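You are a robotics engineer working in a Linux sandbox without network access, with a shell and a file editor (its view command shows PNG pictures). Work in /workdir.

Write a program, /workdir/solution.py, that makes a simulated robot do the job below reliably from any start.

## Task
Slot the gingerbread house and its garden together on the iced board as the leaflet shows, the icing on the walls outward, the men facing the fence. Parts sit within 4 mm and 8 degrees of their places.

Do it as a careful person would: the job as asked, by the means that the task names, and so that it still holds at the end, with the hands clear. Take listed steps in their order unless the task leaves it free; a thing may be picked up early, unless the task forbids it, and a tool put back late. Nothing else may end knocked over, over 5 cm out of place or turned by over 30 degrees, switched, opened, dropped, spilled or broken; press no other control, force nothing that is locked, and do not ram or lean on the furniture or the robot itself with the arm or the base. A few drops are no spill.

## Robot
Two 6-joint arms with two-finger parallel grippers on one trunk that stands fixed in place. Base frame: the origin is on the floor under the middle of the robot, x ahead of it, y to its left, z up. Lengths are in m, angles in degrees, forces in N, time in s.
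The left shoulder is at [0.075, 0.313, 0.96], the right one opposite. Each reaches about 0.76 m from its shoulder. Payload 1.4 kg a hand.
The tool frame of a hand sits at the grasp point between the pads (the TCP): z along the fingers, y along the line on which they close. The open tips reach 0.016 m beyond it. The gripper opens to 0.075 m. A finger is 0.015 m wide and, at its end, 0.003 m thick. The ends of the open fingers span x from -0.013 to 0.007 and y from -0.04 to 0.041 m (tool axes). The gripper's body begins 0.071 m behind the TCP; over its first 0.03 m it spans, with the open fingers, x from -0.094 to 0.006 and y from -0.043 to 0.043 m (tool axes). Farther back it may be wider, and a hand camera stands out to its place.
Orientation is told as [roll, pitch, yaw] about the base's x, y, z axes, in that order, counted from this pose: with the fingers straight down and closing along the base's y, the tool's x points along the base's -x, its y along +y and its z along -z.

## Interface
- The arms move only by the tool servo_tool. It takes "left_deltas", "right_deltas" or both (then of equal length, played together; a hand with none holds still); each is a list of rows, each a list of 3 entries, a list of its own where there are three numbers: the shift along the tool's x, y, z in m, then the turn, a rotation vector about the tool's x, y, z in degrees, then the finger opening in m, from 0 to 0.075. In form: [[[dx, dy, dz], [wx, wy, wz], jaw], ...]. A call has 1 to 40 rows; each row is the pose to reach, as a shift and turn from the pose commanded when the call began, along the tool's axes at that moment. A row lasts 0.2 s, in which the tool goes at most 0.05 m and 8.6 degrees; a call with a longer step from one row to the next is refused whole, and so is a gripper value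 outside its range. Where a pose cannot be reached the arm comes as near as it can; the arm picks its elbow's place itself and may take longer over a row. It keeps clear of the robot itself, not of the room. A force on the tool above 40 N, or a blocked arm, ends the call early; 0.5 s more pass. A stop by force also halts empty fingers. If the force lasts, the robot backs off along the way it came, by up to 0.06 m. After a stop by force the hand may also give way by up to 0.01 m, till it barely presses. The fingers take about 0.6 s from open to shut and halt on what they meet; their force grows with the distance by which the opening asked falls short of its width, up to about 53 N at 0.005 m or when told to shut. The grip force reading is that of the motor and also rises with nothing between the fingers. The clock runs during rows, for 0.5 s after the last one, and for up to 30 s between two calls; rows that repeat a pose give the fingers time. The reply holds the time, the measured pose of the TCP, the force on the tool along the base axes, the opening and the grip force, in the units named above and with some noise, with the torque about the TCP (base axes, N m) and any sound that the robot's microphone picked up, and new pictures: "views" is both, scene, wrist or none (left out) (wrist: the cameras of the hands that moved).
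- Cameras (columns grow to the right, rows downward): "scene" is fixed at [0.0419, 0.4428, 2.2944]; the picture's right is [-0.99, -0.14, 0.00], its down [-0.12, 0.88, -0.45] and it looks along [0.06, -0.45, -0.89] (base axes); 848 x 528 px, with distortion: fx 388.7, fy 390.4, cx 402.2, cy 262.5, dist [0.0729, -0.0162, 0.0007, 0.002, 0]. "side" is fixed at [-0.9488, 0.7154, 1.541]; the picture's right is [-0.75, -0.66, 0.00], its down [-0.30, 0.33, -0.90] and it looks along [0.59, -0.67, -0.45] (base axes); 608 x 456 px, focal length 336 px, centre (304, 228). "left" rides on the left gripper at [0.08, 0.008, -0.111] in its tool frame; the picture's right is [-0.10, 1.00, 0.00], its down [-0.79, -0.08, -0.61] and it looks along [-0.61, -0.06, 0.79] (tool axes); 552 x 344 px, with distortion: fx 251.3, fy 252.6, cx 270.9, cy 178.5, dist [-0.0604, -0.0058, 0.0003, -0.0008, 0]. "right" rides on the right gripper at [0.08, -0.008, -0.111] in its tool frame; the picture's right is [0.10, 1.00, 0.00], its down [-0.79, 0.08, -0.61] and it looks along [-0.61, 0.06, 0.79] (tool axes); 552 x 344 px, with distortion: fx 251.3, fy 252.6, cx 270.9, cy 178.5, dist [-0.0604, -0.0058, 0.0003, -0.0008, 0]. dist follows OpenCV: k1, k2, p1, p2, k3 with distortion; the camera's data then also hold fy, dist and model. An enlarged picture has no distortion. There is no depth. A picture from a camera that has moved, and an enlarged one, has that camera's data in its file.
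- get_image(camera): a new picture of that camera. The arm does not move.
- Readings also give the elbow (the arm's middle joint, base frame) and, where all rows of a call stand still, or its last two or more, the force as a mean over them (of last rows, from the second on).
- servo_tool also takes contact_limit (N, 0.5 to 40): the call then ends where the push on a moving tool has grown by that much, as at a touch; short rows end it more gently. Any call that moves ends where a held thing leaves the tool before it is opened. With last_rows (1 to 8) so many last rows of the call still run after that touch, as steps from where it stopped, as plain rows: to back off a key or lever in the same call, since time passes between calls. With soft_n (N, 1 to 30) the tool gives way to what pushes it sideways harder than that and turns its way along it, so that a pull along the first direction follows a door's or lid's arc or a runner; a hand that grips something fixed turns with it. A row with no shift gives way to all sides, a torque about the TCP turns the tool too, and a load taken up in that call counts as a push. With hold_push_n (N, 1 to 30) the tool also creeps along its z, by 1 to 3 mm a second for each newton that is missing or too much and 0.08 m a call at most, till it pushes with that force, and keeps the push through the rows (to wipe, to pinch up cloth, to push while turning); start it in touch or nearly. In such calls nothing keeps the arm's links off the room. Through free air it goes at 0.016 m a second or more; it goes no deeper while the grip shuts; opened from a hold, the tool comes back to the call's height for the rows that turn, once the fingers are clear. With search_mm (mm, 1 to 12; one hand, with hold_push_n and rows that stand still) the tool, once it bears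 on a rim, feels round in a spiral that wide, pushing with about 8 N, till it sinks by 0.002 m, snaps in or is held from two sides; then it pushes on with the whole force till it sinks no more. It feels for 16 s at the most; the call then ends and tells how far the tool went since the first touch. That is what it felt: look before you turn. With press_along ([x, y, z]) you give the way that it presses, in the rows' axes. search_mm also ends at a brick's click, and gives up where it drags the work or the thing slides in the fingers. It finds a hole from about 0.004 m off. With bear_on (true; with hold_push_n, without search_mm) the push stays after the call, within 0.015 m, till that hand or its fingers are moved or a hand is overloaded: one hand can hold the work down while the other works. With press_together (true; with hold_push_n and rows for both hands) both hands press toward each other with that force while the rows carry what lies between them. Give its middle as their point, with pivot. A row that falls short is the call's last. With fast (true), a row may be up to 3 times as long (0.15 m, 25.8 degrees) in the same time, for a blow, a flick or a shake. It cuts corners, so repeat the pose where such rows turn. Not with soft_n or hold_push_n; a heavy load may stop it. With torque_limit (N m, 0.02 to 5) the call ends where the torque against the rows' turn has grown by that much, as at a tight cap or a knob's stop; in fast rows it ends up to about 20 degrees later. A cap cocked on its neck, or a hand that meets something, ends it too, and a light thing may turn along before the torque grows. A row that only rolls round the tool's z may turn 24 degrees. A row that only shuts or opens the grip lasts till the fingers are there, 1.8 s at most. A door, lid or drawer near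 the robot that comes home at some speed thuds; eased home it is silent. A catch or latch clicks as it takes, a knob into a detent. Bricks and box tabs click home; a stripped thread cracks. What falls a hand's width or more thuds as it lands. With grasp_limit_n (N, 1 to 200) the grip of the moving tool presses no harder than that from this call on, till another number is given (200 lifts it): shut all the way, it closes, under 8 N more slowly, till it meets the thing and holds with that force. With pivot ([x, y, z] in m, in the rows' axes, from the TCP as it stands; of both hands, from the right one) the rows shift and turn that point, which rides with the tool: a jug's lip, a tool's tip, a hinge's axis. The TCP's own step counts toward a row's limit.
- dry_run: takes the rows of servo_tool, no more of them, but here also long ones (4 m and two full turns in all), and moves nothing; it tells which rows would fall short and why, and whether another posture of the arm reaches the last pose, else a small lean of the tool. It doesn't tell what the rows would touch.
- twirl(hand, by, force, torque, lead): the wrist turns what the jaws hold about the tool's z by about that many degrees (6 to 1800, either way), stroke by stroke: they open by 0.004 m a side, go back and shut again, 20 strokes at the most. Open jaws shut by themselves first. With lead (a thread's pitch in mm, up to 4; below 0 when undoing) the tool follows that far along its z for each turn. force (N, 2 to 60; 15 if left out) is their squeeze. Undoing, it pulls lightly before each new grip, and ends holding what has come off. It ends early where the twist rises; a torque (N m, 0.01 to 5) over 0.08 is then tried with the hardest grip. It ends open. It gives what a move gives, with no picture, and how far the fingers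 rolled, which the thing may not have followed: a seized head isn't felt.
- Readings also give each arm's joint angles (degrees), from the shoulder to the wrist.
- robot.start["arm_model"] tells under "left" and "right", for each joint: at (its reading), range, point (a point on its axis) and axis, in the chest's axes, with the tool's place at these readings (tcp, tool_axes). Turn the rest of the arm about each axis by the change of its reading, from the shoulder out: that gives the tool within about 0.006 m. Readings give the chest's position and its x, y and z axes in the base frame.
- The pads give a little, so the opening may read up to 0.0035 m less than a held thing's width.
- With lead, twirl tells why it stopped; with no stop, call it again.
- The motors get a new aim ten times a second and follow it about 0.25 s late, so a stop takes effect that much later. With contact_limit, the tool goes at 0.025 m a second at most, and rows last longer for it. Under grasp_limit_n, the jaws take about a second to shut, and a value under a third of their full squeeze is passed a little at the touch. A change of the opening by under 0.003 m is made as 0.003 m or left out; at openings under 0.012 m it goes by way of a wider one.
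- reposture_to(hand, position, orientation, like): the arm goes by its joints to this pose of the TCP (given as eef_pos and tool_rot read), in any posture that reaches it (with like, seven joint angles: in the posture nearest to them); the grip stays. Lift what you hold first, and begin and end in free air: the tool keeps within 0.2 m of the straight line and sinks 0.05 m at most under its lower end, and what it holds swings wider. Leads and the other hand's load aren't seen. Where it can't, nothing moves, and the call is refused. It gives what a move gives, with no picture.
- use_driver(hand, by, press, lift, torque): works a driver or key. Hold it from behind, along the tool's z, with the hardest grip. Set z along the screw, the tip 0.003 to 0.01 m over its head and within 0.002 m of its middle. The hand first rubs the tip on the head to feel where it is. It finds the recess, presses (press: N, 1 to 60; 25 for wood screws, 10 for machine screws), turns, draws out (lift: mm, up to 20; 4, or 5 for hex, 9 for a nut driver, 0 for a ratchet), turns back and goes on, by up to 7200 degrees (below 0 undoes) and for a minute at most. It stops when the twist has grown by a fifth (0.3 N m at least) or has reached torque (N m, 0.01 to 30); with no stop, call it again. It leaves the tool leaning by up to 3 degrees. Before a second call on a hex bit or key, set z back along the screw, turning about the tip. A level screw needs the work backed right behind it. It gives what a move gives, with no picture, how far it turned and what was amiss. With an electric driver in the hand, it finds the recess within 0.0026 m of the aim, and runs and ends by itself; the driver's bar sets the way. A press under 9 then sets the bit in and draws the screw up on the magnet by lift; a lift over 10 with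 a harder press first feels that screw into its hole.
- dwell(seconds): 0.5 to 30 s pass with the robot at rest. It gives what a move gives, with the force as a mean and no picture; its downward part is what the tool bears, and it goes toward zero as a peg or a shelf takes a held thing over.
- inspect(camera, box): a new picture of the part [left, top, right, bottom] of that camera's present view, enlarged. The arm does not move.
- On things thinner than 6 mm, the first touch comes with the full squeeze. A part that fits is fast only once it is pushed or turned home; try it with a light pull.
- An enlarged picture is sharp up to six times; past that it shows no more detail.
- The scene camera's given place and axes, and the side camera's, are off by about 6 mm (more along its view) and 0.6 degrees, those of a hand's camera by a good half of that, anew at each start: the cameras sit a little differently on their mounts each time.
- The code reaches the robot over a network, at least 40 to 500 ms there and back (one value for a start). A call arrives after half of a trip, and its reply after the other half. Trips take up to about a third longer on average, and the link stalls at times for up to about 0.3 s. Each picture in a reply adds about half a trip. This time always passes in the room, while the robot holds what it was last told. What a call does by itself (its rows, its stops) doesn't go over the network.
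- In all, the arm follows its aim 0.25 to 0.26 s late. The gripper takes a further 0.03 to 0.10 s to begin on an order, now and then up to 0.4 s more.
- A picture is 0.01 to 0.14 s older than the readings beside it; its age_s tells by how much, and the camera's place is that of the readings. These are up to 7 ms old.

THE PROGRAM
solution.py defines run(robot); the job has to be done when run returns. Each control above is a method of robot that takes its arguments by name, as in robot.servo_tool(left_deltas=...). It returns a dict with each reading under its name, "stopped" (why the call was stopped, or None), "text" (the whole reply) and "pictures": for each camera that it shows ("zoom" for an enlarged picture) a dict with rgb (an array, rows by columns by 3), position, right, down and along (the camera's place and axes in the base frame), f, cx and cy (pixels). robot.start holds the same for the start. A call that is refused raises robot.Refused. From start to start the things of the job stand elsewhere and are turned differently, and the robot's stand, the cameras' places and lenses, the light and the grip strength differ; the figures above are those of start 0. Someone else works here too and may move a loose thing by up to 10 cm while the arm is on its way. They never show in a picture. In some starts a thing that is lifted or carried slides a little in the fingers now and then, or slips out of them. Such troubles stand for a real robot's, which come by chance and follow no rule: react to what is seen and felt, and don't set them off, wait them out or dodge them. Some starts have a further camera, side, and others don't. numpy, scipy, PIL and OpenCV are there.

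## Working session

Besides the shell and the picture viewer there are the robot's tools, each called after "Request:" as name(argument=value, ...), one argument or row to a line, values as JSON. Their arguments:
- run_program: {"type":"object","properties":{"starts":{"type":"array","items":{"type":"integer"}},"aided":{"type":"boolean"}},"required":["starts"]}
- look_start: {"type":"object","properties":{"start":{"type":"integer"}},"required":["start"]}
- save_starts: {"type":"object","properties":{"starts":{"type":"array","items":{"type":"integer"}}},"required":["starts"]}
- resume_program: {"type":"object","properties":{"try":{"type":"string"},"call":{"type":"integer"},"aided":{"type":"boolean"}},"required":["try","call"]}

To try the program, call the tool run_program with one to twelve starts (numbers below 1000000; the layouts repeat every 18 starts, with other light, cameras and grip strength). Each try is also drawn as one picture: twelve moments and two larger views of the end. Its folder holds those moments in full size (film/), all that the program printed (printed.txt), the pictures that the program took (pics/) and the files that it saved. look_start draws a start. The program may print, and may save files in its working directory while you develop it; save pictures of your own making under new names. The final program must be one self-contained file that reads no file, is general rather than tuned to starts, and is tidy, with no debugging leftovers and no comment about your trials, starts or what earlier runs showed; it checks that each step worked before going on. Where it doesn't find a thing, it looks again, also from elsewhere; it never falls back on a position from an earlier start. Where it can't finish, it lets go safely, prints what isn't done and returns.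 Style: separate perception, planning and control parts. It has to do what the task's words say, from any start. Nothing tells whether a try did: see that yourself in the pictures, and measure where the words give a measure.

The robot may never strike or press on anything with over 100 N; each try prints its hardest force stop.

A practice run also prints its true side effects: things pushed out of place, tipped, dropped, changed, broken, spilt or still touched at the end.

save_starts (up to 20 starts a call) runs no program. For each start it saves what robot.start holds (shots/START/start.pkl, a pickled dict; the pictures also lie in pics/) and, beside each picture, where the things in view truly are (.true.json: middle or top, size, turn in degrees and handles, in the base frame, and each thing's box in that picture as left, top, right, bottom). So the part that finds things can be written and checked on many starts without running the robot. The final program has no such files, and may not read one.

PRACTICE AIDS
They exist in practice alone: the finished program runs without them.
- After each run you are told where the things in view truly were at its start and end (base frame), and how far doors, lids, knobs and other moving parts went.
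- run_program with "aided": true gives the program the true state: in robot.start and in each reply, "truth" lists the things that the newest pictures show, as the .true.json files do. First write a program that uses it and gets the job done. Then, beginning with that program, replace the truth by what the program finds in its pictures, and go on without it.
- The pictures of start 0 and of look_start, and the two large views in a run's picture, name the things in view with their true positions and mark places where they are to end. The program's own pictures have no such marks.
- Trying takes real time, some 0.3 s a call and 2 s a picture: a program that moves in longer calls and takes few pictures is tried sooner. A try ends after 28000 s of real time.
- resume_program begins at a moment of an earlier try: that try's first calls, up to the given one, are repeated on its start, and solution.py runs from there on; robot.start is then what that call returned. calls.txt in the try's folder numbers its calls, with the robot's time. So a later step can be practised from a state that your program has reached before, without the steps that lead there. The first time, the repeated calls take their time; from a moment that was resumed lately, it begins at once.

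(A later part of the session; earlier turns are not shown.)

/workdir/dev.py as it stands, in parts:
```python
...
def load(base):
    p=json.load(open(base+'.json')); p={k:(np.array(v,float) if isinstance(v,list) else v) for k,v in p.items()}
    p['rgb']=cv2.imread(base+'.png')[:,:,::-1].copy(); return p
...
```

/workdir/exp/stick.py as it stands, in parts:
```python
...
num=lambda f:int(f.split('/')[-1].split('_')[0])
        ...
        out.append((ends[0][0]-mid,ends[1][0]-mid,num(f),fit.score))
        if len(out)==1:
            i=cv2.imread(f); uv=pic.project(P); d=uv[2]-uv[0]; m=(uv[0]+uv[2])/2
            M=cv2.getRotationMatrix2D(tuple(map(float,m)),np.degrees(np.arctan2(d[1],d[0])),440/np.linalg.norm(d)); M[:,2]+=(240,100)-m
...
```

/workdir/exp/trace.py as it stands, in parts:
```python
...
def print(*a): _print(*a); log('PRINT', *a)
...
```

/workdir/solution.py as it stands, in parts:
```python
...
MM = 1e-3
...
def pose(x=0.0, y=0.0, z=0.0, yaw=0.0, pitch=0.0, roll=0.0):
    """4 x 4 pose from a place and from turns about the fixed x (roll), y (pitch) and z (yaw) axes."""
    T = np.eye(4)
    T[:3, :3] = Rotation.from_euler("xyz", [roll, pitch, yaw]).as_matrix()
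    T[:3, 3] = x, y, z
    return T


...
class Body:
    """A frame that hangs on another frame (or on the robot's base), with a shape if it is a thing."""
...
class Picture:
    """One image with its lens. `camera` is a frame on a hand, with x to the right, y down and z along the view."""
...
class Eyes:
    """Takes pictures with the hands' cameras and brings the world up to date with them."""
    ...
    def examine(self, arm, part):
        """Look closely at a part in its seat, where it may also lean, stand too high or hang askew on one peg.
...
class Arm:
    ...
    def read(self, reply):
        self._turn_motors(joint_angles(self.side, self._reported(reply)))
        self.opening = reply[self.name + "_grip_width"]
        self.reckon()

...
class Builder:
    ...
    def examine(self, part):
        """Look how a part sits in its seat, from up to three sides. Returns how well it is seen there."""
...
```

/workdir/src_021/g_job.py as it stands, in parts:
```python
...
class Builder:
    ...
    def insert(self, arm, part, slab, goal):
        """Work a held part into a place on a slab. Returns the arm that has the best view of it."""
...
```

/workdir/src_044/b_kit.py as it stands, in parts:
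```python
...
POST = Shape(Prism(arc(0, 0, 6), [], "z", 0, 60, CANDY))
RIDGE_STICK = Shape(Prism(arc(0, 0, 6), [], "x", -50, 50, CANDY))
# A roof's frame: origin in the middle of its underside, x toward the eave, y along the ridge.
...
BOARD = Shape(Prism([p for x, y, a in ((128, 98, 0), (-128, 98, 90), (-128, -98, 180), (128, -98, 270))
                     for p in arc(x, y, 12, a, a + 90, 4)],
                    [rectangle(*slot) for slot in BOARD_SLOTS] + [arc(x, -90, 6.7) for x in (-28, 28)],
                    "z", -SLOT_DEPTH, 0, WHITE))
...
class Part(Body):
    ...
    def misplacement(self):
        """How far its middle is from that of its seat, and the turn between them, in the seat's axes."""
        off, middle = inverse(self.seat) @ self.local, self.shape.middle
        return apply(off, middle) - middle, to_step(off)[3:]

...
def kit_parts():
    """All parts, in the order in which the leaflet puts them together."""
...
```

View /workdir/v/a.png

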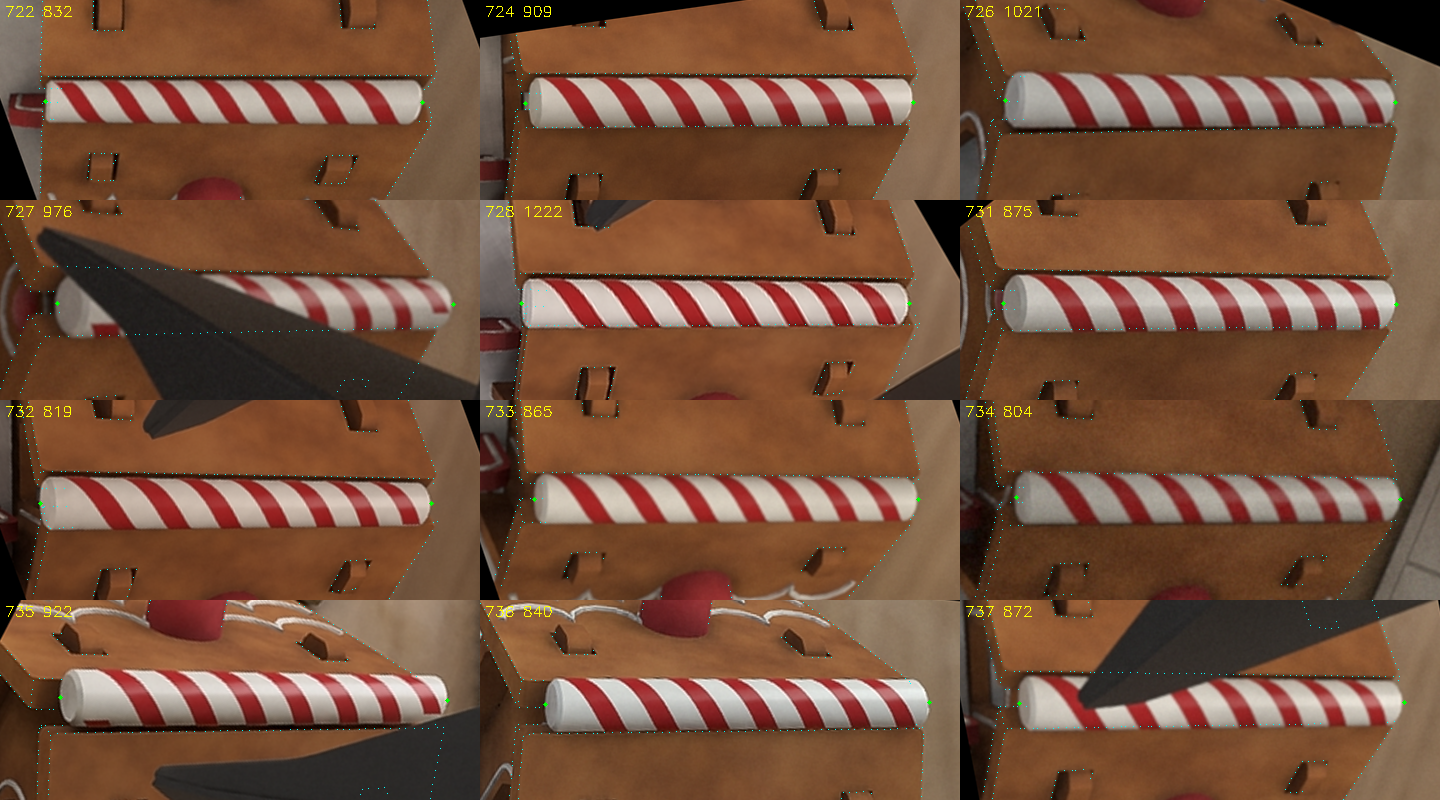

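```bash
cd /workdir; cat src/d_world.py
```

```text
class Estimator:
    """Kalman filter over the arms' joint offsets, the table's height, and the places of the board and the racks."""

    ARM_NOISE = spread(1.3, 0.25)

    def __init__(self, arms, slabs):
        self.arms, self.slabs = arms, slabs
        self.rows = {arm: slice(1 + 6 * k, 7 + 6 * k) for k, arm in enumerate(arms)}
        self.rows.update({slab: slice(13 + 3 * k, 16 + 3 * k) for k, slab in enumerate(slabs)})
        self.state = np.r_[TABLE_HEIGHT, np.zeros(12 + 3 * len(slabs))]
        self.covariance = np.diag(np.r_[0.015, np.full(12, 3 * DEG), np.zeros(3 * len(slabs))] ** 2)

    @property
    def table(self):
        return self.state[0]

    def _slab_pose(self, state, slab):
        x, y, yaw = state[self.rows[slab]]
        return pose(x, y, state[0] + slab.height, yaw)

    def _expect(self, state, arm, slab):
        """The tool's pose in the slab's frame, and its slopes by the state."""
        poses = [inverse(self._slab_pose(trial, slab)) @ tool_pose(arm.side, arm.links + trial[self.rows[arm]])
                 for trial in np.vstack([state, state + 1e-5 * np.eye(len(state))])]
        return poses[0], np.array([gap(poses[0], T) for T in poses[1:]]).T / 1e-5

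    def doubt(self, arm, slab):
        """Six standard deviations of the tool's pose relative to the slab."""
        slopes = self._expect(self.state, arm, slab)[1]
        return np.sqrt(np.diag(slopes @ self.covariance @ slopes.T) + self.ARM_NOISE ** 2)

    def loosen(self, slab, shift, turn):
        """The slab is about where its body is now, but may have moved by so much more."""
        rows = self.rows[slab]
        self.state[rows] = *slab.local[:2, 3], yaw_of(slab.local)
        self.covariance[rows, rows] += np.diag([shift, shift, turn]) ** 2

    def update(self, arm, slab, covariance):
        """Take in the tool's pose relative to the slab, as a picture has just shown it."""
        seen = inverse(slab.world) @ arm.tool.world
        noise = covariance + np.diag(self.ARM_NOISE ** 2)
        state = self.state
        for number in range(4):
            expected, slopes = self._expect(state, arm, slab)
            surprise = gap(expected, seen) + slopes @ (state - self.state)
            weight = np.linalg.inv(slopes @ self.covariance @ slopes.T + noise)
            if number == 0 and surprise @ weight @ surprise > 22:
                self.loosen(slab, 0.03, 0.2)
                state = self.state
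                continue
            gain = self.covariance @ slopes.T @ weight
            state = self.state + gain @ surprise
        self.state, self.covariance = state, self.covariance - gain @ slopes @ self.covariance
        for each in self.slabs:
            each.local = self._slab_pose(state, each)
        for each in self.arms:
            each.offsets = state[self.rows[each]]
            each.reckon()
        arm.correct(slab.world @ seen)


class World:
    """What the robot knows of the things on the table."""

    def __init__(self, arms):
        self.arms = arms
        self.board = Slab("board", BOARD, 24, BOARD_HANDLES)
        self.racks = {hand: Slab(hand + " rack", RACKS[hand], 17, np.multiply(RACK_HANDLES, [side, 1, 1, 1]))
                      for hand, side in SIDES.items()}
        self.slabs = [self.board, *self.racks.values()]
        self.cradle = Body("cradle", CRADLE, None, self.racks["right"])
        self.parts = kit_parts()
        for part in self.parts:
            if part.seat is not None:
                part.parent, part.local = self.racks[part.hand], part.home
        self.estimator = Estimator(list(arms.values()), self.slabs)
        self.front, self.back, self.unseen, self.disturbed = 0.3, 0.62, 0.15, False

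    @property
    def table(self):
        return self.estimator.table

    def other(self, arm):
        return next(each for each in self.arms.values() if each is not arm)

    def holder(self, part):
        return next((arm for arm in self.arms.values() if arm.load is part), None)

    def note_extent(self):
        """All things are found: the table is free between the fronts and the backs of the slabs, and a bit beyond."""
        for slab in self.slabs:
            slab.lay_at = slab.world
        along = np.concatenate([apply(slab.world, slab.shape.sparse)[:, 0] for slab in self.slabs])
        self.front = min(apply(rack.world, rack.shape.sparse)[:, 0].min() for rack in self.racks.values())
        self.back, self.unseen = along.max() + 0.07, 0

    def scene(self):
        return [body for body in self.slabs + self.parts if body.found] + [arm.tool for arm in self.arms.values()]

    def group(self, slab):
        """The slab and the parts that sit in it."""
        return [slab, *(part for part in self.parts if part.parent is slab and part.seat is not None)]

    def support(self, point):
        """The slab under a point, or None."""
        return next((slab for slab in self.slabs if slab.found and slab.outside(point) < 0), None)

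    def nearest_slab(self, point):
        return min((slab for slab in self.slabs if slab.found),
                   key=lambda slab: slab.shape.distance(apply(inverse(slab.world), [point]))[0])

    def floor(self, point):
        slab = self.support(point)
        return self.table + (slab.height if slab else 0)

    def sunk(self, points):
        """The share of the points that are well inside a slab."""
        return sum(np.mean((slab.outside(points) < -0.002) & (points[:, 2] < slab.world[2, 3] - 0.004))
                   for slab in self.slabs if slab.found)

    def over_floor(self, eye, point, height):
        """The place on the line from an eye through a point that is so high above what lies under it."""
        for slab in (*self.slabs, None):
            level = self.table + (slab.height if slab else 0) + height
            place = eye + (point - eye) * (level - eye[2]) / (point[2] - eye[2])
            if slab is None or self.support(place) is slab:
                return place

    def front_of(self, hand):
        """The middle of the front of a hand's rack, where the loose parts belong."""
        return apply(self.racks[hand].world, np.array([45 * SIDES[hand], -170, 0]) * MM)

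    def at_home(self, part):
        return any(near(T, part.world, 8, 10) for T in self.racks[part.hand].world @ part.home @ part.kind.turns)

    def lose(self, part):
        """All that is known of a part now is where it was last."""
        if self.holder(part) is not None:
            self.holder(part).load = None
        part.hang_on(None)
        part.found, part.checked, part.seat, part.lost_at = False, False, None, part.middle

    def goals(self, part):
        """All poses in which a part is rightly in its place on the board."""
        return self.board.world @ part.goal @ part.kind.turns

    def upon(self, part):
        """The parts on the board that have to come off before this one can."""
        return [other for other in self.parts if other.fitted and part in other.covers]

    def disturb(self, part):
        """A part is worked on at its place on the board: it and all that is joined to it have to be checked anew."""
        joined = {part}
        for each in self.parts * 2:
            if (each.fitted or each is part) and joined & {each, *each.covers}:
                joined |= {each, *each.covers}
        for each in joined:
            each.checked = False
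        self.disturbed = True

    def pending(self):
        """The parts that are not known to sit well, in their order. Under a roof that does, the house does too."""
        return [part for part in self.parts if not part.checked
                and (part.lies or not part.fitted or not any(other.lies for other in self.upon(part)))]

    def neighbour(self, part):
        """The nearest part that is within a hand's width of this one and that nothing lies on, or None."""
        points = apply(part.world, part.shape.sparse)
        gaps = {other: other.shape.distance(apply(inverse(other.world), points)).min()
                for other in self.others(part) if not self.upon(other)}
        return min((other for other in gaps if gaps[other] < 0.05), key=gaps.get, default=None)

    def others(self, part):
        """The parts, other than this one, whose places are known."""
        return [other for other in self.parts if other.found and other is not part]


# Shares of an outline that lie on edges in a picture, and the least share of a biscuit's front that is iced.
PERFECT, SURE, CLEAR, LIKELY, DOUBTFUL = 0.96, 0.8, 0.73, 0.58, 0.4
ICING_SHARE = 0.04


class Eyes:
    """Takes pictures with the hands' cameras and brings the world up to date with them."""

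    def __init__(self, robot, world):
        self.robot, self.world = robot, world
        self.balance = {arm: np.ones(3) for arm in world.arms.values()}
        self.latest = {}

    def picture(self, arm):
        reply = self.robot.get_image(camera=arm.name)
        self.latest[arm] = self._develop(arm, reply["pictures"][arm.name])
        return self.latest[arm]

    def enlarged(self, arm, points):
        """An enlarged picture of the part of the view that holds the points."""
        whole = self.latest[arm]
        size, pixels = np.array([whole.width, whole.height]), whole.project(points)
        pixels = np.clip(pixels, 0, size)
        half = size * np.clip(((np.ptp(pixels, axis=0) + 30) / size).max(), 0.22, 0.6) / 2
        centre = np.clip((pixels.min(0) + pixels.max(0)) / 2, half, size - half)
        reply = self.robot.inspect(camera=arm.name, box=[int(v) for v in (*(centre - half), *(centre + half))])
        return self._develop(arm, reply["pictures"]["zoom"])

    def _develop(self, arm, data):
        picture = Picture(data, arm.camera, self.balance[arm])
        picture.block(arm.tool, arm.opening)
        return picture

    def calibrate(self, arm):
        """Find how the camera sits on the hand from the open fingers in the first picture."""
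        picture = self.latest[arm] = Picture(self.robot.start["pictures"][arm.name], arm.camera)
        fingers = [Body("finger", FINGERS[side], pose(y=side * arm.opening / 2), arm.tool) for side in (-1, 1)]
        free = {arm.camera: spread((2.2, 2.2, 5), 0.2)}
        picture.block(arm.tool, None)
        start = Search(picture, arm.tool, fingers, fingers).refine(free, (3, 1.5))
        Fit([picture], fingers, free, fingers, start, reaches=(5, 3, 2, 2)).adopt()
        picture.block(arm.tool, arm.opening)

    def balance_on_board(self, arm):
        """Take the board's icing in the latest picture for white."""
        picture, grid = self.latest[arm], box_points((-0.1, -0.07, 0), (0.1, 0.07, 0), 0.01)
        pixels = picture.project(apply(self.world.board.world, grid))
        white = np.median(picture.sample(picture.rgb, pixels[picture.shows(pixels)][None])[0], axis=0)
        self.balance[arm] = self.balance[arm] * white.mean() / white

    def _fit_slab(self, arm, slab, doubt, sizes):
        """Fit the hand's pose to a slab and to what sits in it, after a rough search at these sizes."""
        picture, bodies = self.latest[arm], self.world.group(slab)
        scene, free = list({*self.world.scene(), *bodies}), {arm.tool: doubt}
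        start = Search(picture, slab, bodies, scene, 240).refine(free, sizes) if sizes else ()
        start = Fit([picture], bodies, free, scene, start, reaches=(8, 5)).poses
        free |= {part: part.kind.play / (1 if part.fitted else 2) for part in bodies[1:]}
        fit = Fit([picture], bodies, free, scene, start, reaches=(4, 3, 2, 2))
        fit.score = (fit.quality() + fit.quality(slab)) / 2
        return fit

    def _accept(self, arm, slab, fit):
        fit.adopt(arm.tool)
        self.world.estimator.update(arm, slab, fit.covariance[:6, :6])
        for body in self.world.group(slab):
            body.found = True

    def track(self, arm, slab):
        """Find a slab in the latest picture: near where it was, or else where it may have been moved to.
        Returns whether it is there."""
        doubt, fits = self.world.estimator.doubt(arm, slab), []
        for factor, sizes in ((2, ()), (2, (6, 3)), (4, (12, 6, 3))):
            fits.append(self._fit_slab(arm, slab, factor * doubt, sizes))
            if fits[-1].score > SURE:
                break
        fit = best_of(fits)
        if fit.score < SURE and self.find(arm, slab, 0.135, 36 * DEG, fit.score + 0.1):
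            return True
        if fit.score > LIKELY:
            self._accept(arm, slab, fit)
        return fit.score > LIKELY

    def find(self, arm, slab, reach, turn, least=0.0):
        """Search the latest picture for a slab, so far from where it is thought to be and turned by so much."""
        before, bodies, fits = slab.local, self.world.group(slab), {}
        turns = np.arange(-turn, turn + 1e-6, 12 * DEG)
        for _, slab.local in Search(self.latest[arm], slab, bodies, bodies).scan(reach, turns, 15 * MM, 6):
            if len(fits) < 4 or best_of(fits).score < SURE:
                fits[self._fit_slab(arm, slab, spread(20, 4), (12, 6, 3))] = slab.local
        fit = best_of(fits)
        if fit is None or fit.score < max(least, CLEAR):
            slab.local = before
            return False
        slab.local = fits[fit]
        self.world.estimator.loosen(slab, 0.1, 0.5)
        self._accept(arm, slab, fit)
        return True

    def locate(self, arm, slab):
        self.picture(arm)
        return self.track(arm, slab)

    def _fit_lying(self, pictures, part, about, sizes):
        """Fit a part that lies about near a pose: at rest on the floor there, or propped up. One picture hardly tells
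        these apart, so the first is favoured unless the second is known already. Returns (score, pose)."""
        picture, frame, middle = pictures[0], Body("frame"), apply(about, part.shape.middle)
        stand_in = Body(part.name, part.shape, None, frame)
        scene = [stand_in, *(body for body in self.world.scene() if body is not part)]
        rest = max(part.kind.resting, key=lambda T: T[2, :3] @ about[2, :3])
        height, yaw = apply(rest, part.shape.middle)[2], yaw_of(about @ inverse(rest))
        level = pose(*self.world.over_floor(picture.eye, middle, height) - height * UP, yaw)
        propped, found = part.found and part.middle[2] > self.world.floor(part.middle) + height + 0.004, []
        for frame.local, start, free, bonus, search in (
                (level, level @ rest, spread((10, 10, 1), (0.3, 0.3, 10)), 0 if propped else 0.07, True),
                (pose(*middle, yaw), about, spread(9, (8, 8, 10)), 0, True),
                (pose(*middle, yaw), about, spread(6, 6), 0.07 if propped else 0, False)):
            stand_in.local = inverse(frame.local) @ start
            rough = Search(picture, frame, [stand_in], scene).refine({frame: free}, sizes) if search else ()
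            fit = Fit(pictures, [stand_in], {frame: free}, scene, rough)
            T = fit.poses[frame] @ stand_in.local
            points = apply(T, part.shape.sparse)
            shown = max((each.shows(each.project(points)) & ~each.hides(points, scene[1:])).mean() for each in pictures)
            score = fit.score + bonus - 0.15 * rising(self.world.sunk(points), 0.03, 0.15)
            found.append((score * rising(shown, 0.1, 0.4), T))
            if found[0][0] > PERFECT:
                break
        return highest(found)

    def _on_stripes(self, pictures, part, T):
        """The outline of a piece of candy fits almost as well when it is shifted along itself. Returns the pose,
        so shifted from this one, in which it covers the most stripes."""
        size = np.ptp(part.shape.box, axis=0)
        shifts = np.outer(np.arange(-120, 121) * MM, np.eye(3)[size.argmax()])
        points, votes = apply(T, part.shape.middle + shifts), 0
        for picture in pictures:
            pixels = picture.project(points)
            shown = picture.shows(pixels) & ~picture.hides(points, self.world.others(part))
            votes = votes + shown * (picture.sample(picture.share(CANDY), pixels[None])[0] - 0.4)
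        covered = np.convolve(votes, np.ones(round(size.max() / MM)), "same")
        return T @ pose(*shifts[np.argmax(covered - 50 * np.abs(shifts).sum(1))])

    def find_loose(self, arm, part, centre, reach):
        """Search the latest picture for a part that lies about. Returns whether it is there."""
        picture, frame, found = self.latest[arm].without(self.world.others(part)), Body("frame"), []
        for stance in part.kind.stances:
            stand_in, rough = Body(part.name, part.shape, stance, frame), []
            for bearing in range(0, 360, 60):
                frame.local = pose(*centre[:2], self.world.floor(centre), bearing * DEG)
                search = Search(picture, frame, [stand_in], [stand_in])
                rough += search.scan(reach, np.arange(-25, 26, 10) * DEG, 7 * MM, 2)
            found += [self._fit_lying([picture], part, T @ stance, (6, 3)) for _, T in ranked(rough)[:5]]
            if found and highest(found)[0] > SURE:
                break
        distinct = []
        for score, T in ranked(found):
            if score > DOUBTFUL and not any(near(T, each, 10, 15) for each in distinct):
                distinct.append(T)
        return self.refit_loose(arm, part, distinct[:3])

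    def refit_loose(self, arm, part, poses, earlier=()):
        """Find a part that lies about near one of some poses, from the latest picture, an enlarged one and earlier
        ones. Returns whether it is there."""
        found = [(0,)]
        for T in poses:
            pictures = [self.enlarged(arm, apply(T, part.shape.sparse)), self.latest[arm], *earlier]
            score, T = self._fit_lying(pictures, part, T, (9, 6, 3))
            if score > DOUBTFUL and part.candy:
                score, T = self._fit_lying(pictures, part, self._on_stripes(pictures, part, T), (3,))
            found.append((score, T, pictures[0]))
            if score > PERFECT:
                break
        if highest(found)[0] < LIKELY:
            return False
        _, T, picture = highest(found)
        part.parent, part.local, part.found, part.seat = None, T, True, None
        part.hang_on(self.world.support(part.middle))
        if part.kind.one_sided and self._turned_round(picture, part):
            part.local = part.local @ pose(yaw=np.pi)
        return True

    def _turned_round(self, picture, part):
        """Whether a picture shows icing on what is taken for the back of a part, or none on its front."""
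        facing = unit(apply(inverse(part.world), picture.eye) - part.shape.middle)[1]
        points = box_points(*part.shape.box * [1, 0, 1], MM)
        points = points[part.shape.distance(points) < -0.003] + [0, np.sign(facing) * THICK * MM / 2, 0]
        points = apply(part.world, points)
        pixels = picture.project(points)
        shown = picture.shows(pixels) & ~picture.hides(points, self.world.others(part))
        if abs(facing) < 0.4 or shown.mean() < 0.75:
            return False
        iced = (picture.sample(picture.share(GINGER), pixels[None, shown]) < 0.5).mean() > ICING_SHARE
        return iced == (facing > 0)

    def refit_held(self, arm, part):
        """Look at a part that the other hand holds, and correct by that where this hand is."""
        picture, scene, free = self.picture(arm), self.world.scene(), {arm.tool: spread(4, 1)}
        start = Search(picture, part, [part], scene).refine(free, (5, 3))
        fit = best_of(Fit([picture], [part], free, scene, each) for each in ((), start))
        if fit.score > LIKELY:
            arm.correct(fit.poses[arm.tool])

    def refit_seated(self, arm, part):
        """Refine the pose of a part in its seat from the latest picture. Returns whether it is there."""
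        fit = Fit([self.latest[arm]], [part], {part: part.kind.play}, self.world.scene())
        if fit.score > DOUBTFUL:
            fit.adopt()
        return fit.score > DOUBTFUL

    def examine(self, arm, part):
        """Look closely at a part in its seat, where it may also lean, stand too high or hang askew on one peg.
        Returns how well it is seen; the plain outline of a post counts for less, as it fits more easily."""
        kind, pictures = part.kind, [self.latest[arm], self.enlarged(arm, apply(part.world, part.shape.sparse))]
        scene, free = self.world.scene(), {part: np.hypot(kind.play, spread((1, 1, 2), 1.5) * (kind.play > 0))}
        fits = [Fit(pictures, [part], free, scene, expected={part: part.seat}, reaches=(5, 3, 2, 2))]
        fits[0].score += 0.03
        for T in [np.eye(4), *kind.leanings(), *kind.hangings()] if fits[0].score < 0.9 else ():
            fits.append(Fit(pictures, [part], free, scene, {part: part.seat @ T}, {part: part.seat @ T}, (5, 3, 2, 2)))
        if kind.pegged and best_of(fits).score < CLEAR:
            start = Search(pictures[1], part, [part], scene).refine({part: spread(6, 7)}, (9, 6, 3))
            fits.append(Fit(pictures, [part], {part: spread(5, 5)}, scene, start))
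            fits[-1].score -= 0.08
        fit = best_of(fits)
        if fit.score > DOUBTFUL:
            fit.adopt()
        return fit.score - (CLEAR - LIKELY) * (part.shape is POST)

    def confirm(self, arm, part):
        """Whether the latest picture leaves no doubt that a part sits well."""
        before = part.local
        if self.examine(arm, part) > CLEAR and part.sits():
            return True
        part.local = before
        return False

    def align(self, arm, watcher, part, slab):
        """Find a slab and how the held part sits in the fingers, from its own hand and from the other one.
        Returns whether the slab is there."""
        viewers = [each for each in (watcher, arm) if each is not None]
        located = {each: inverse(slab.world) @ each.tool.world for each in viewers if self.locate(each, slab)}
        if not located:
            return False
        for each, T in located.items():
            each.correct(slab.world @ T)
        pictures, scene = [self.latest[each] for each in viewers], self.world.scene()
        if watcher is not None:
            pictures.insert(0, self.enlarged(watcher, apply(part.world, part.shape.sparse)))
        face_on = watcher is not None or part.shape is ROOF
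        slip = arm.pinch.slip if face_on else spread((0.3, 0.7, 0.3), (0.8, 0.3, 0.8))
        fits = [Fit(pictures, [part], {arm.hold: slip}, scene)]
        fits[0].score += 0.05
        for factor, sizes in ((1, (5, 3)), (2.5, (9, 5, 3))) if face_on else ():
            if best_of(fits).score < SURE:
                start = Search(pictures[0], arm.hold, [part], scene).refine({arm.hold: factor * slip}, sizes)
                fits.append(Fit(pictures, [part], {arm.hold: slip}, scene, start))
        seen, group = best_of(fits), self.world.group(slab)
        trusted = seen.score > DOUBTFUL
        free = {each.tool: self.world.estimator.doubt(each, slab) for each in viewers}
        free |= {arm.hold: slip * trusted} | {each: each.kind.play for each in group[1:]}
        fit = Fit(pictures, [part, *group] if trusted else group, free, scene, seen.poses if trusted else (),
                  reaches=(3, 2))
        fit.adopt(arm.hold, *(each for each in part.rests_on if each in group and fit.quality(each) > LIKELY
                              and (each.lies or watcher is not None)))
        for each in viewers:
            each.correct(fit.poses[each.tool])
        return True
```

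```bash
cd /workdir && sed -n 208,392p src/g_job.py
```

```text
    # ---- getting a part into a hand ----

    def grasp(self, part, grip, firmly=True):
        """Pinch a part where it is, or just cage it."""
        if grip is None:
            raise Setback("no grip reaches it")
        arm, pinch, eyes, planned = grip.arm, grip.pinch, self.eyes, part.world
        arm.jaw = grip.opening

        def approach():
            if not self.approach(arm, part.parent, lambda: part.world @ grip.pose, part.world[:3, :3] @ pinch.clear):
                raise Setback("it has been moved")
        approach()
        if not (eyes.refit_loose(arm, part, [part.world]) if part.seat is None else eyes.refit_seated(arm, part)):
            if part.seat is None or self.examine(part) < DOUBTFUL:
                self.world.lose(part)
                raise Setback("it is not where it was")
            approach()
        if not near(planned, part.world, 25, 15):
            raise Setback("it lies differently")
        lift = part.world[:3, 2] * (part.kind.rise + 0.01) if part.fitted else UP * 0.045
        play, self.attempts[part] = (grip.opening - pinch.width) / 4, 0
        if part.fitted:
            self.world.disturb(part)
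        try:
            arm.reach_in(part.world @ grip.pose, part.world[:3, :3] @ pinch.clear, play, pinch.dip)
            arm.take(part, grip, firmly)
        except Setback:
            if part.seat is None:
                self.planner.failed_picks[part].append(part.world @ grip.pose)
            if not part.fitted:
                self.world.lose(part)
            raise
        arm.way_out = shifted(arm.tool.world, lift)

    def make_room(self, part):
        """Take away what keeps the fingers from a part that lies about: a slab right beside it, or another part."""
        world, planner = self.world, self.planner
        clearing, other = planner.choose_clearing(part), world.neighbour(part)
        if clearing is not None:
            world.lose(part)
            self.slide(*clearing)
        elif other is not None and other.fitted:
            self.stow(other)
        elif other is not None:
            self.grasp(other, planner.any_grip(other))
            self.put_down(world.holder(other))
            self.find(other)
        world.lose(part)

    def pick_up(self, part, goals):
        """Take a part in the best grip for the goals. If there is none, make room for the fingers and try later."""
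        self.world.back = max(self.world.back, part.middle[0] + 0.06)
        grip = self.planner.direct_grip(part, goals) or self.planner.any_grip(part, goals)
        if grip is None and part.seat is None:
            self.make_room(part)
        self.grasp(part, grip)

    def watch(self, arm, later):
        """Bring the other hand's camera to where it sees the held part from the side, clear of the holding hand
        now and at a later pose. Returns that arm, or None if there is no such place."""
        watcher, points = self.world.other(arm), apply(arm.load.world, arm.load.shape.sparse[::3])
        try:
            watcher.jaw = WIDE_OPEN
            self.move(watcher, self.planner.choose_view(
                watcher, self.eyes.latest[watcher], points, 0.28, arm.tool.world[:3, 1],
                avoid=[Body("hand", GRIPPER, later)], backdrop=self.world.board))
        except Setback:
            return None
        return watcher

    def align(self, arm, watcher, slab):
        if not self.eyes.align(arm, watcher, arm.load, slab):
            self.find_slab(self.world.other(arm), slab)
            raise Setback(f"the {slab.name} was out of sight")

    def show(self, arm):
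        """Show the held part to the other hand's camera, to see how it sits in the fingers."""
        self.travel(arm, self.planner.choose_showing(arm))
        self.align(arm, self.watch(arm, arm.tool.world), self.world.board)

    def hand_over(self, giver, goals):
        part, taker = giver.load, self.world.other(giver)
        self.show(giver)
        meeting, grip = self.planner.choose_meeting(giver, goals)
        self.travel(giver, giver.solve(meeting @ inverse(giver.held)))
        taker.jaw, clear = grip.opening, part.world[:3, :3] @ grip.pinch.clear
        self.move(taker, taker.solve(shifted(part.world @ grip.pose, farther(clear, PASSING))))
        self.eyes.refit_held(taker, part)
        taker.reach_in(part.world @ grip.pose, clear, (grip.opening - grip.pinch.width) / 4)
        taker.take(part, grip)
        giver.load, taker.way_out = None, None
        giver.set_jaw(giver.pinch.openings[0])
        giver.way_out = shifted(giver.tool.world, part.world[:3, :3] @ farther(giver.pinch.clear, PASSING))
        giver.back_out()

    def get_hold(self, part, slab, place):
        """Get a part into a hand. Returns that arm, and a place on a slab as it suits the grip, or else None."""
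        places = place @ part.kind.turns
        self.empty_hands(part)
        if not part.found:
            self.find(part)
        if self.world.holder(part) is None:
            self.pick_up(part, slab.world @ places)
        arm = self.world.holder(part)
        if arm.pinch is not part.kind.pinch:
            return arm, None
        goal = self.planner.choose_goal(arm, part, inverse(arm.held), slab.world @ places, 2)
        return arm, goal and places[goal[1]]

    def fetch(self, part, slab, place):
        """Get a part into a hand that can put it in a place on a slab. Returns that arm, and the place as it suits."""
        for _ in range(4):
            arm, goal = self.get_hold(part, slab, place)
            if goal is not None:
                return arm, goal
            if part.lies:
                self.lay_over(arm, slab.world @ place @ part.kind.turns)
            elif slab is self.world.board and self.attempts[part]:
                self.stow(part)
            else:
                self.hand_over(arm, slab.world @ place @ part.kind.turns)
        raise Setback("no hand holds it the right way")

    # ---- putting it in ----

    def bring_over(self, seating):
        """Bring a held part over its place, and see how it sits in the fingers. The other hand's camera sees that
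        best: at the place itself if the part faces it there, or else on the way. Returns that arm if it stays."""
        arm, part = seating.arm, seating.part
        height = part.kind.rise + 0.008
        faces = seating.slab is self.world.board and abs(seating.tool(0)[1, 1]) > 0.7
        if not faces:
            self.show(arm)
        seating.slant = self.planner.choose_slant(seating, self.attempts[part])
        self.attempts[part] += 1
        self.travel(arm, arm.solve(seating.start(height)))
        watcher = self.watch(arm, seating.tool(0)) if faces else None
        self.align(arm, watcher, seating.slab)
        if np.linalg.norm(gap(arm.tool.world, seating.start(height))[:3]) > 0.03:
            raise Setback(f"the {seating.slab.name} has been moved")
        return watcher

    def work_in(self, seating, watcher):
        """Work a held part home. Where the feel leaves a doubt, look, and try again by what that shows.
        Returns the arm that watches, if any."""
        arm, part = seating.arm, seating.part
        for _ in range(3):
            if seating.work_home() and not (part.kind.pegged and seating.final):
                return watcher
            if part.candy or seating.height() > 0.016:
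                raise Setback("it does not go in")
            arm.rest()
            if watcher is None and not part.lies:
                watcher = self.watch(arm, arm.way_out)
            self.align(arm, watcher, seating.slab)
            if seating.lies_home():
                return watcher
        raise Setback("it does not go all the way in")

    def carry(self, part, slab, place):
        """Take a part, work it into a place on a slab and let go of it. Returns the arm that watches, if any."""
        arm, goal = self.fetch(part, slab, place)
        seating = Seating(arm, part, slab, goal)
        watcher = self.bring_over(seating)
        arm.way_out = shifted(seating.start(part.kind.rise), UP * 0.005)
        if seating.final:
            self.world.disturb(part)
        watcher = self.work_in(seating, watcher)
        self.let_go(seating)
        return watcher

    def let_go(self, seating, past=OVERSHOOT):
        """Leave a part that is home standing straight. A biscuit comes to rest in a cage, so that it does not tip."""
        arm, part, pinch = seating.arm, seating.part, seating.arm.pinch
        seating.set_straight(past)
        if pinch.thin and arm.jaw != CAGE:
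            arm.set_jaw(CAGE)
            seating.set_straight(past)
        arm.set_jaw(self.planner.widest(part, pinch, arm.tool.world, pinch.room + 0.002) or pinch.openings[-1])
        arm.load, part.parent, part.local, part.seat = None, seating.slab, seating.goal, seating.goal
        arm.way_out = shifted(arm.tool.world, part.world[:3, :3] @ farther(pinch.clear, 0.015))
        arm.back_out()

    def lay(self, part, rack, place):
```

```bash
cd /workdir && sed -i 's/RIDGE_STICK = Shape(Prism(arc(0, 0, 6), \[\], "x", -50, 50, CANDY))/RIDGE_STICK = Shape(Prism(arc(0, 0, 6), [], "x", -52, 52, CANDY))/' src/b_kit.py && cat src/[a-y]_*.py > solution.py && python - <<'E'
s=open('exp/stick.py').read()
s=s.replace("        if len(out)==1:\n","""        if len(sys.argv)>2 and abs(ends[1][0]-ends[0][0]-104)<1.3:
            import pickle; pic._shares={}
            pickle.dump((c,w.mean()/w,cam.local,board.local,[p.local for p in parts],(ends[0][0]+ends[1][0])/2),open('exp/st/%s_%d.pkl'%(s,num(f)),'wb'))
        if len(out)==1:
""")
open('exp/stick.py','w').write(s)
E
mkdir -p exp/st; python exp/stick.py 044 1 < exp/b044.txt >/dev/null; ls exp/st | wc -l
cat > exp/stick2.py <<'E'
"what Eyes.examine makes of the ridge stick when its seat is off by d"
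import glob,pickle,sys,types
sys.path.insert(0,'/workdir')
from solution import *
D=(-7,-5,-4,-3,-2,0,2,3,4,5,7); errs=[]
for f in sorted(glob.glob('exp/st/*.pkl'))[::int(sys.argv[1]) if len(sys.argv)>1 else 1]:
    c,bal,cl,bl,pl,mid=pickle.load(open(f,'rb'))
    board=Body('board',BOARD,bl); parts=PARTS if 'PARTS' in dir() else kit_parts()[:8]; PARTS=parts
    for p,l in zip(parts,pl): p.parent,p.local,p.seat=board,l,p.goal
    pic=Picture(c,Body('camera',None,cl),bal); stick=parts[7]
    k=252/c['f']; c2=dict(c,rgb=cv2.resize(c['rgb'],None,fx=k,fy=k,interpolation=cv2.INTER_AREA),f=c['f']*k,cx=c['cx']*k,cy=c['cy']*k)
    eyes=Eyes.__new__(Eyes); eyes.latest={0:Picture(c2,pic.camera,bal)}; eyes.enlarged=lambda a,p:pic
    eyes.world=types.SimpleNamespace(scene=lambda:[board,*parts],others=lambda p:parts[:7])
    row=[]
    for d in D:
        stick.seat=stick.local=stick.goal@pose(x=(mid-d)*MM)
        sc=eyes.examine(0,stick); row.append((stick.misplacement()[0][0]/MM-d,sc))
    errs.append([e for e,_ in row])
    print(f[7:-4].ljust(9),' '.join('%+.1f/%2d'%(e,100*s) for e,s in row),flush=True)
print(np.round(np.sqrt(np.mean(np.square(errs),0)),1))
E
time python exp/stick2.py
```

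```text
31
722_832   -0.2/95 -0.2/95 -0.2/95 -0.2/94 -0.2/98 -0.2/97 -0.2/98 -1.1/93 -4.4/91 -0.2/95 -7.6/90
724_894   -0.5/93 -0.4/92 -0.5/92 -0.5/92 +1.7/86 -0.5/95 -0.5/96 -0.4/93 -0.4/92 -0.5/92 -2.1/85
724_896   -1.8/87 -0.3/95 -0.4/95 -0.4/95 -0.3/90 -0.3/98 -1.8/90 -2.0/90 -0.3/95 -0.4/95 -1.9/88
724_909   +0.5/91 +0.4/95 -0.9/90 -0.9/90 +0.5/98 -0.9/93 -1.0/93 -1.0/93 +0.4/95 -0.9/90 +0.5/95
726_1005  -0.2/91 -0.1/92 -0.1/92 -0.1/92 -0.0/94 -0.1/95 -0.2/94 -0.1/91 -0.1/92 -0.1/92 -0.0/91
726_1006  -1.2/85 -0.0/92 -0.1/91 -0.1/91 +0.0/94 -0.1/94 -0.6/91 -0.0/91 -0.0/92 -0.1/91 +0.0/91
726_1007  -0.7/93 -0.6/94 -0.6/93 -0.6/92 -0.5/97 -0.6/97 -0.7/96 -2.7/90 -0.6/94 -0.6/93 -0.5/94
726_1021  -0.2/94 -0.1/94 +3.4/90 +3.2/90 +0.1/97 -0.1/97 -0.2/97 -1.7/90 -2.0/91 -0.1/94 +0.1/94
727_976   -0.2/59 -0.6/58 -0.5/58 -0.1/61 -0.2/62 -0.6/61 -0.9/61 -1.1/60 -0.6/58 -2.5/58 -0.2/59
728_1181  -1.7/84 +0.1/91 -0.0/90 +0.0/91 +0.5/92 +0.1/92 -1.7/87 +0.5/89 +0.1/91 -0.0/90 +0.5/89
728_1221  -0.5/95 -0.4/95 -0.4/95 -0.4/95 -1.0/94 -0.4/98 -0.5/98 -2.7/91 -3.7/92 -5.2/93 -1.0/94
728_1222  -0.5/94 -0.5/94 -0.5/94 -0.5/94 -1.2/92 -0.5/97 -0.5/97 -2.7/90 -0.5/94 -5.4/90 -1.2/92
728_962   -0.6/95 -0.6/95 -0.6/95 +2.7/91 +1.4/92 -0.6/98 -0.6/98 -0.6/99 -0.6/95 -0.6/95 -0.6/95
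728_963   -0.6/96 -0.6/96 -0.6/96 -0.6/96 +1.3/92 -0.6/99 -0.6/99 -0.6/99 -0.6/96 -0.6/96 -7.5/92
731_875   -0.3/92 -0.4/93 -0.5/92 +0.2/91 -0.3/96 -0.5/97 -2.4/92 -2.5/92 -4.6/92 -0.5/92 -0.3/93
732_817   +0.2/89 +3.3/90 +3.3/90 +3.0/90 -0.2/97 -0.2/97 -1.8/91 -1.8/91 -0.2/94 -0.2/94 -0.3/95
732_818   -1.1/91 -0.3/95 -0.3/95 -0.4/94 -0.2/96 -0.3/98 -1.1/94 -1.5/94 -0.3/95 -0.3/95 -0.2/93
732_819   -0.3/95 +3.3/90 +3.3/90 +3.2/91 -0.2/98 -0.3/98 -0.3/98 -2.1/91 -0.3/94 -5.0/90 -0.2/95
733_863   -0.2/92 -0.2/92 -0.2/91 -0.2/92 -0.1/94 -0.2/94 -0.2/95 -0.2/94 -0.2/92 -0.2/91 -0.2/92
733_864   -0.2/92 -0.2/91 -0.2/92 -0.2/92 +1.9/90 -0.2/95 -0.2/95 -0.2/94 -0.2/91 -0.2/92 -0.2/91
733_865   -0.1/92 -0.0/93 -0.1/91 -0.1/91 -0.0/94 -0.1/95 -0.1/95 -0.7/91 -0.0/93 -0.1/91 -0.1/92
734_803   -0.0/92 +0.0/93 -0.0/93 -0.0/93 +0.1/96 +0.0/96 -0.0/95 +0.0/93 +0.0/93 -0.0/93 +0.1/93
734_804   -0.2/92 -0.2/92 -0.2/92 -0.2/92 -0.1/95 -0.2/95 -0.2/95 -0.7/93 -0.2/92 -0.2/92 -0.2/92
735_922   -0.2/92 -0.1/91 -0.1/93 -0.2/92 +0.0/94 -0.1/94 -0.2/95 -0.0/92 -0.9/91 -0.1/93 +0.0/91
736_825   -1.5/91 -0.0/93 -0.1/92 -1.5/90 +0.0/96 -0.1/96 -1.5/94 -1.6/95 -1.9/93 -0.1/92 +0.0/93
736_826   -1.4/92 +0.0/93 +0.0/93 -1.3/92 +0.1/95 +0.0/96 -1.4/95 -1.7/93 -1.8/93 +0.0/93 +0.1/92
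736_827   -1.3/91 +0.1/95 +0.0/95 -1.3/89 +0.1/98 +0.1/98 -1.3/94 -1.6/95 -1.7/93 -2.2/91 +0.1/95
736_840   +0.1/91 +0.3/91 +0.2/91 +0.2/91 +0.3/94 +0.2/94 +0.1/94 -1.1/90 +0.3/91 +0.2/91 +0.3/91
737_870   -0.7/79 -0.5/79 -0.6/80 -0.6/79 -2.5/74 -0.6/82 -0.7/82 -0.5/79 -0.5/79 -0.6/80 -2.5/74
737_871   -0.7/79 -0.5/81 -0.6/80 -0.6/80 -0.7/80 -0.6/82 -0.7/82 -0.5/79 -0.5/81 -0.6/80 -0.7/80
737_872   -0.5/81 -0.4/80 -0.4/80 -0.4/80 -0.4/79 -0.4/83 -0.5/84 -0.3/80 -0.4/80 -0.4/80 -0.4/76
[0.8 0.9 1.1 1.2 0.8 0.4 0.9 1.4 1.5 1.8 2.1]
real	0m39.847s
user	0m39.924s
sys	0m0.116s
```

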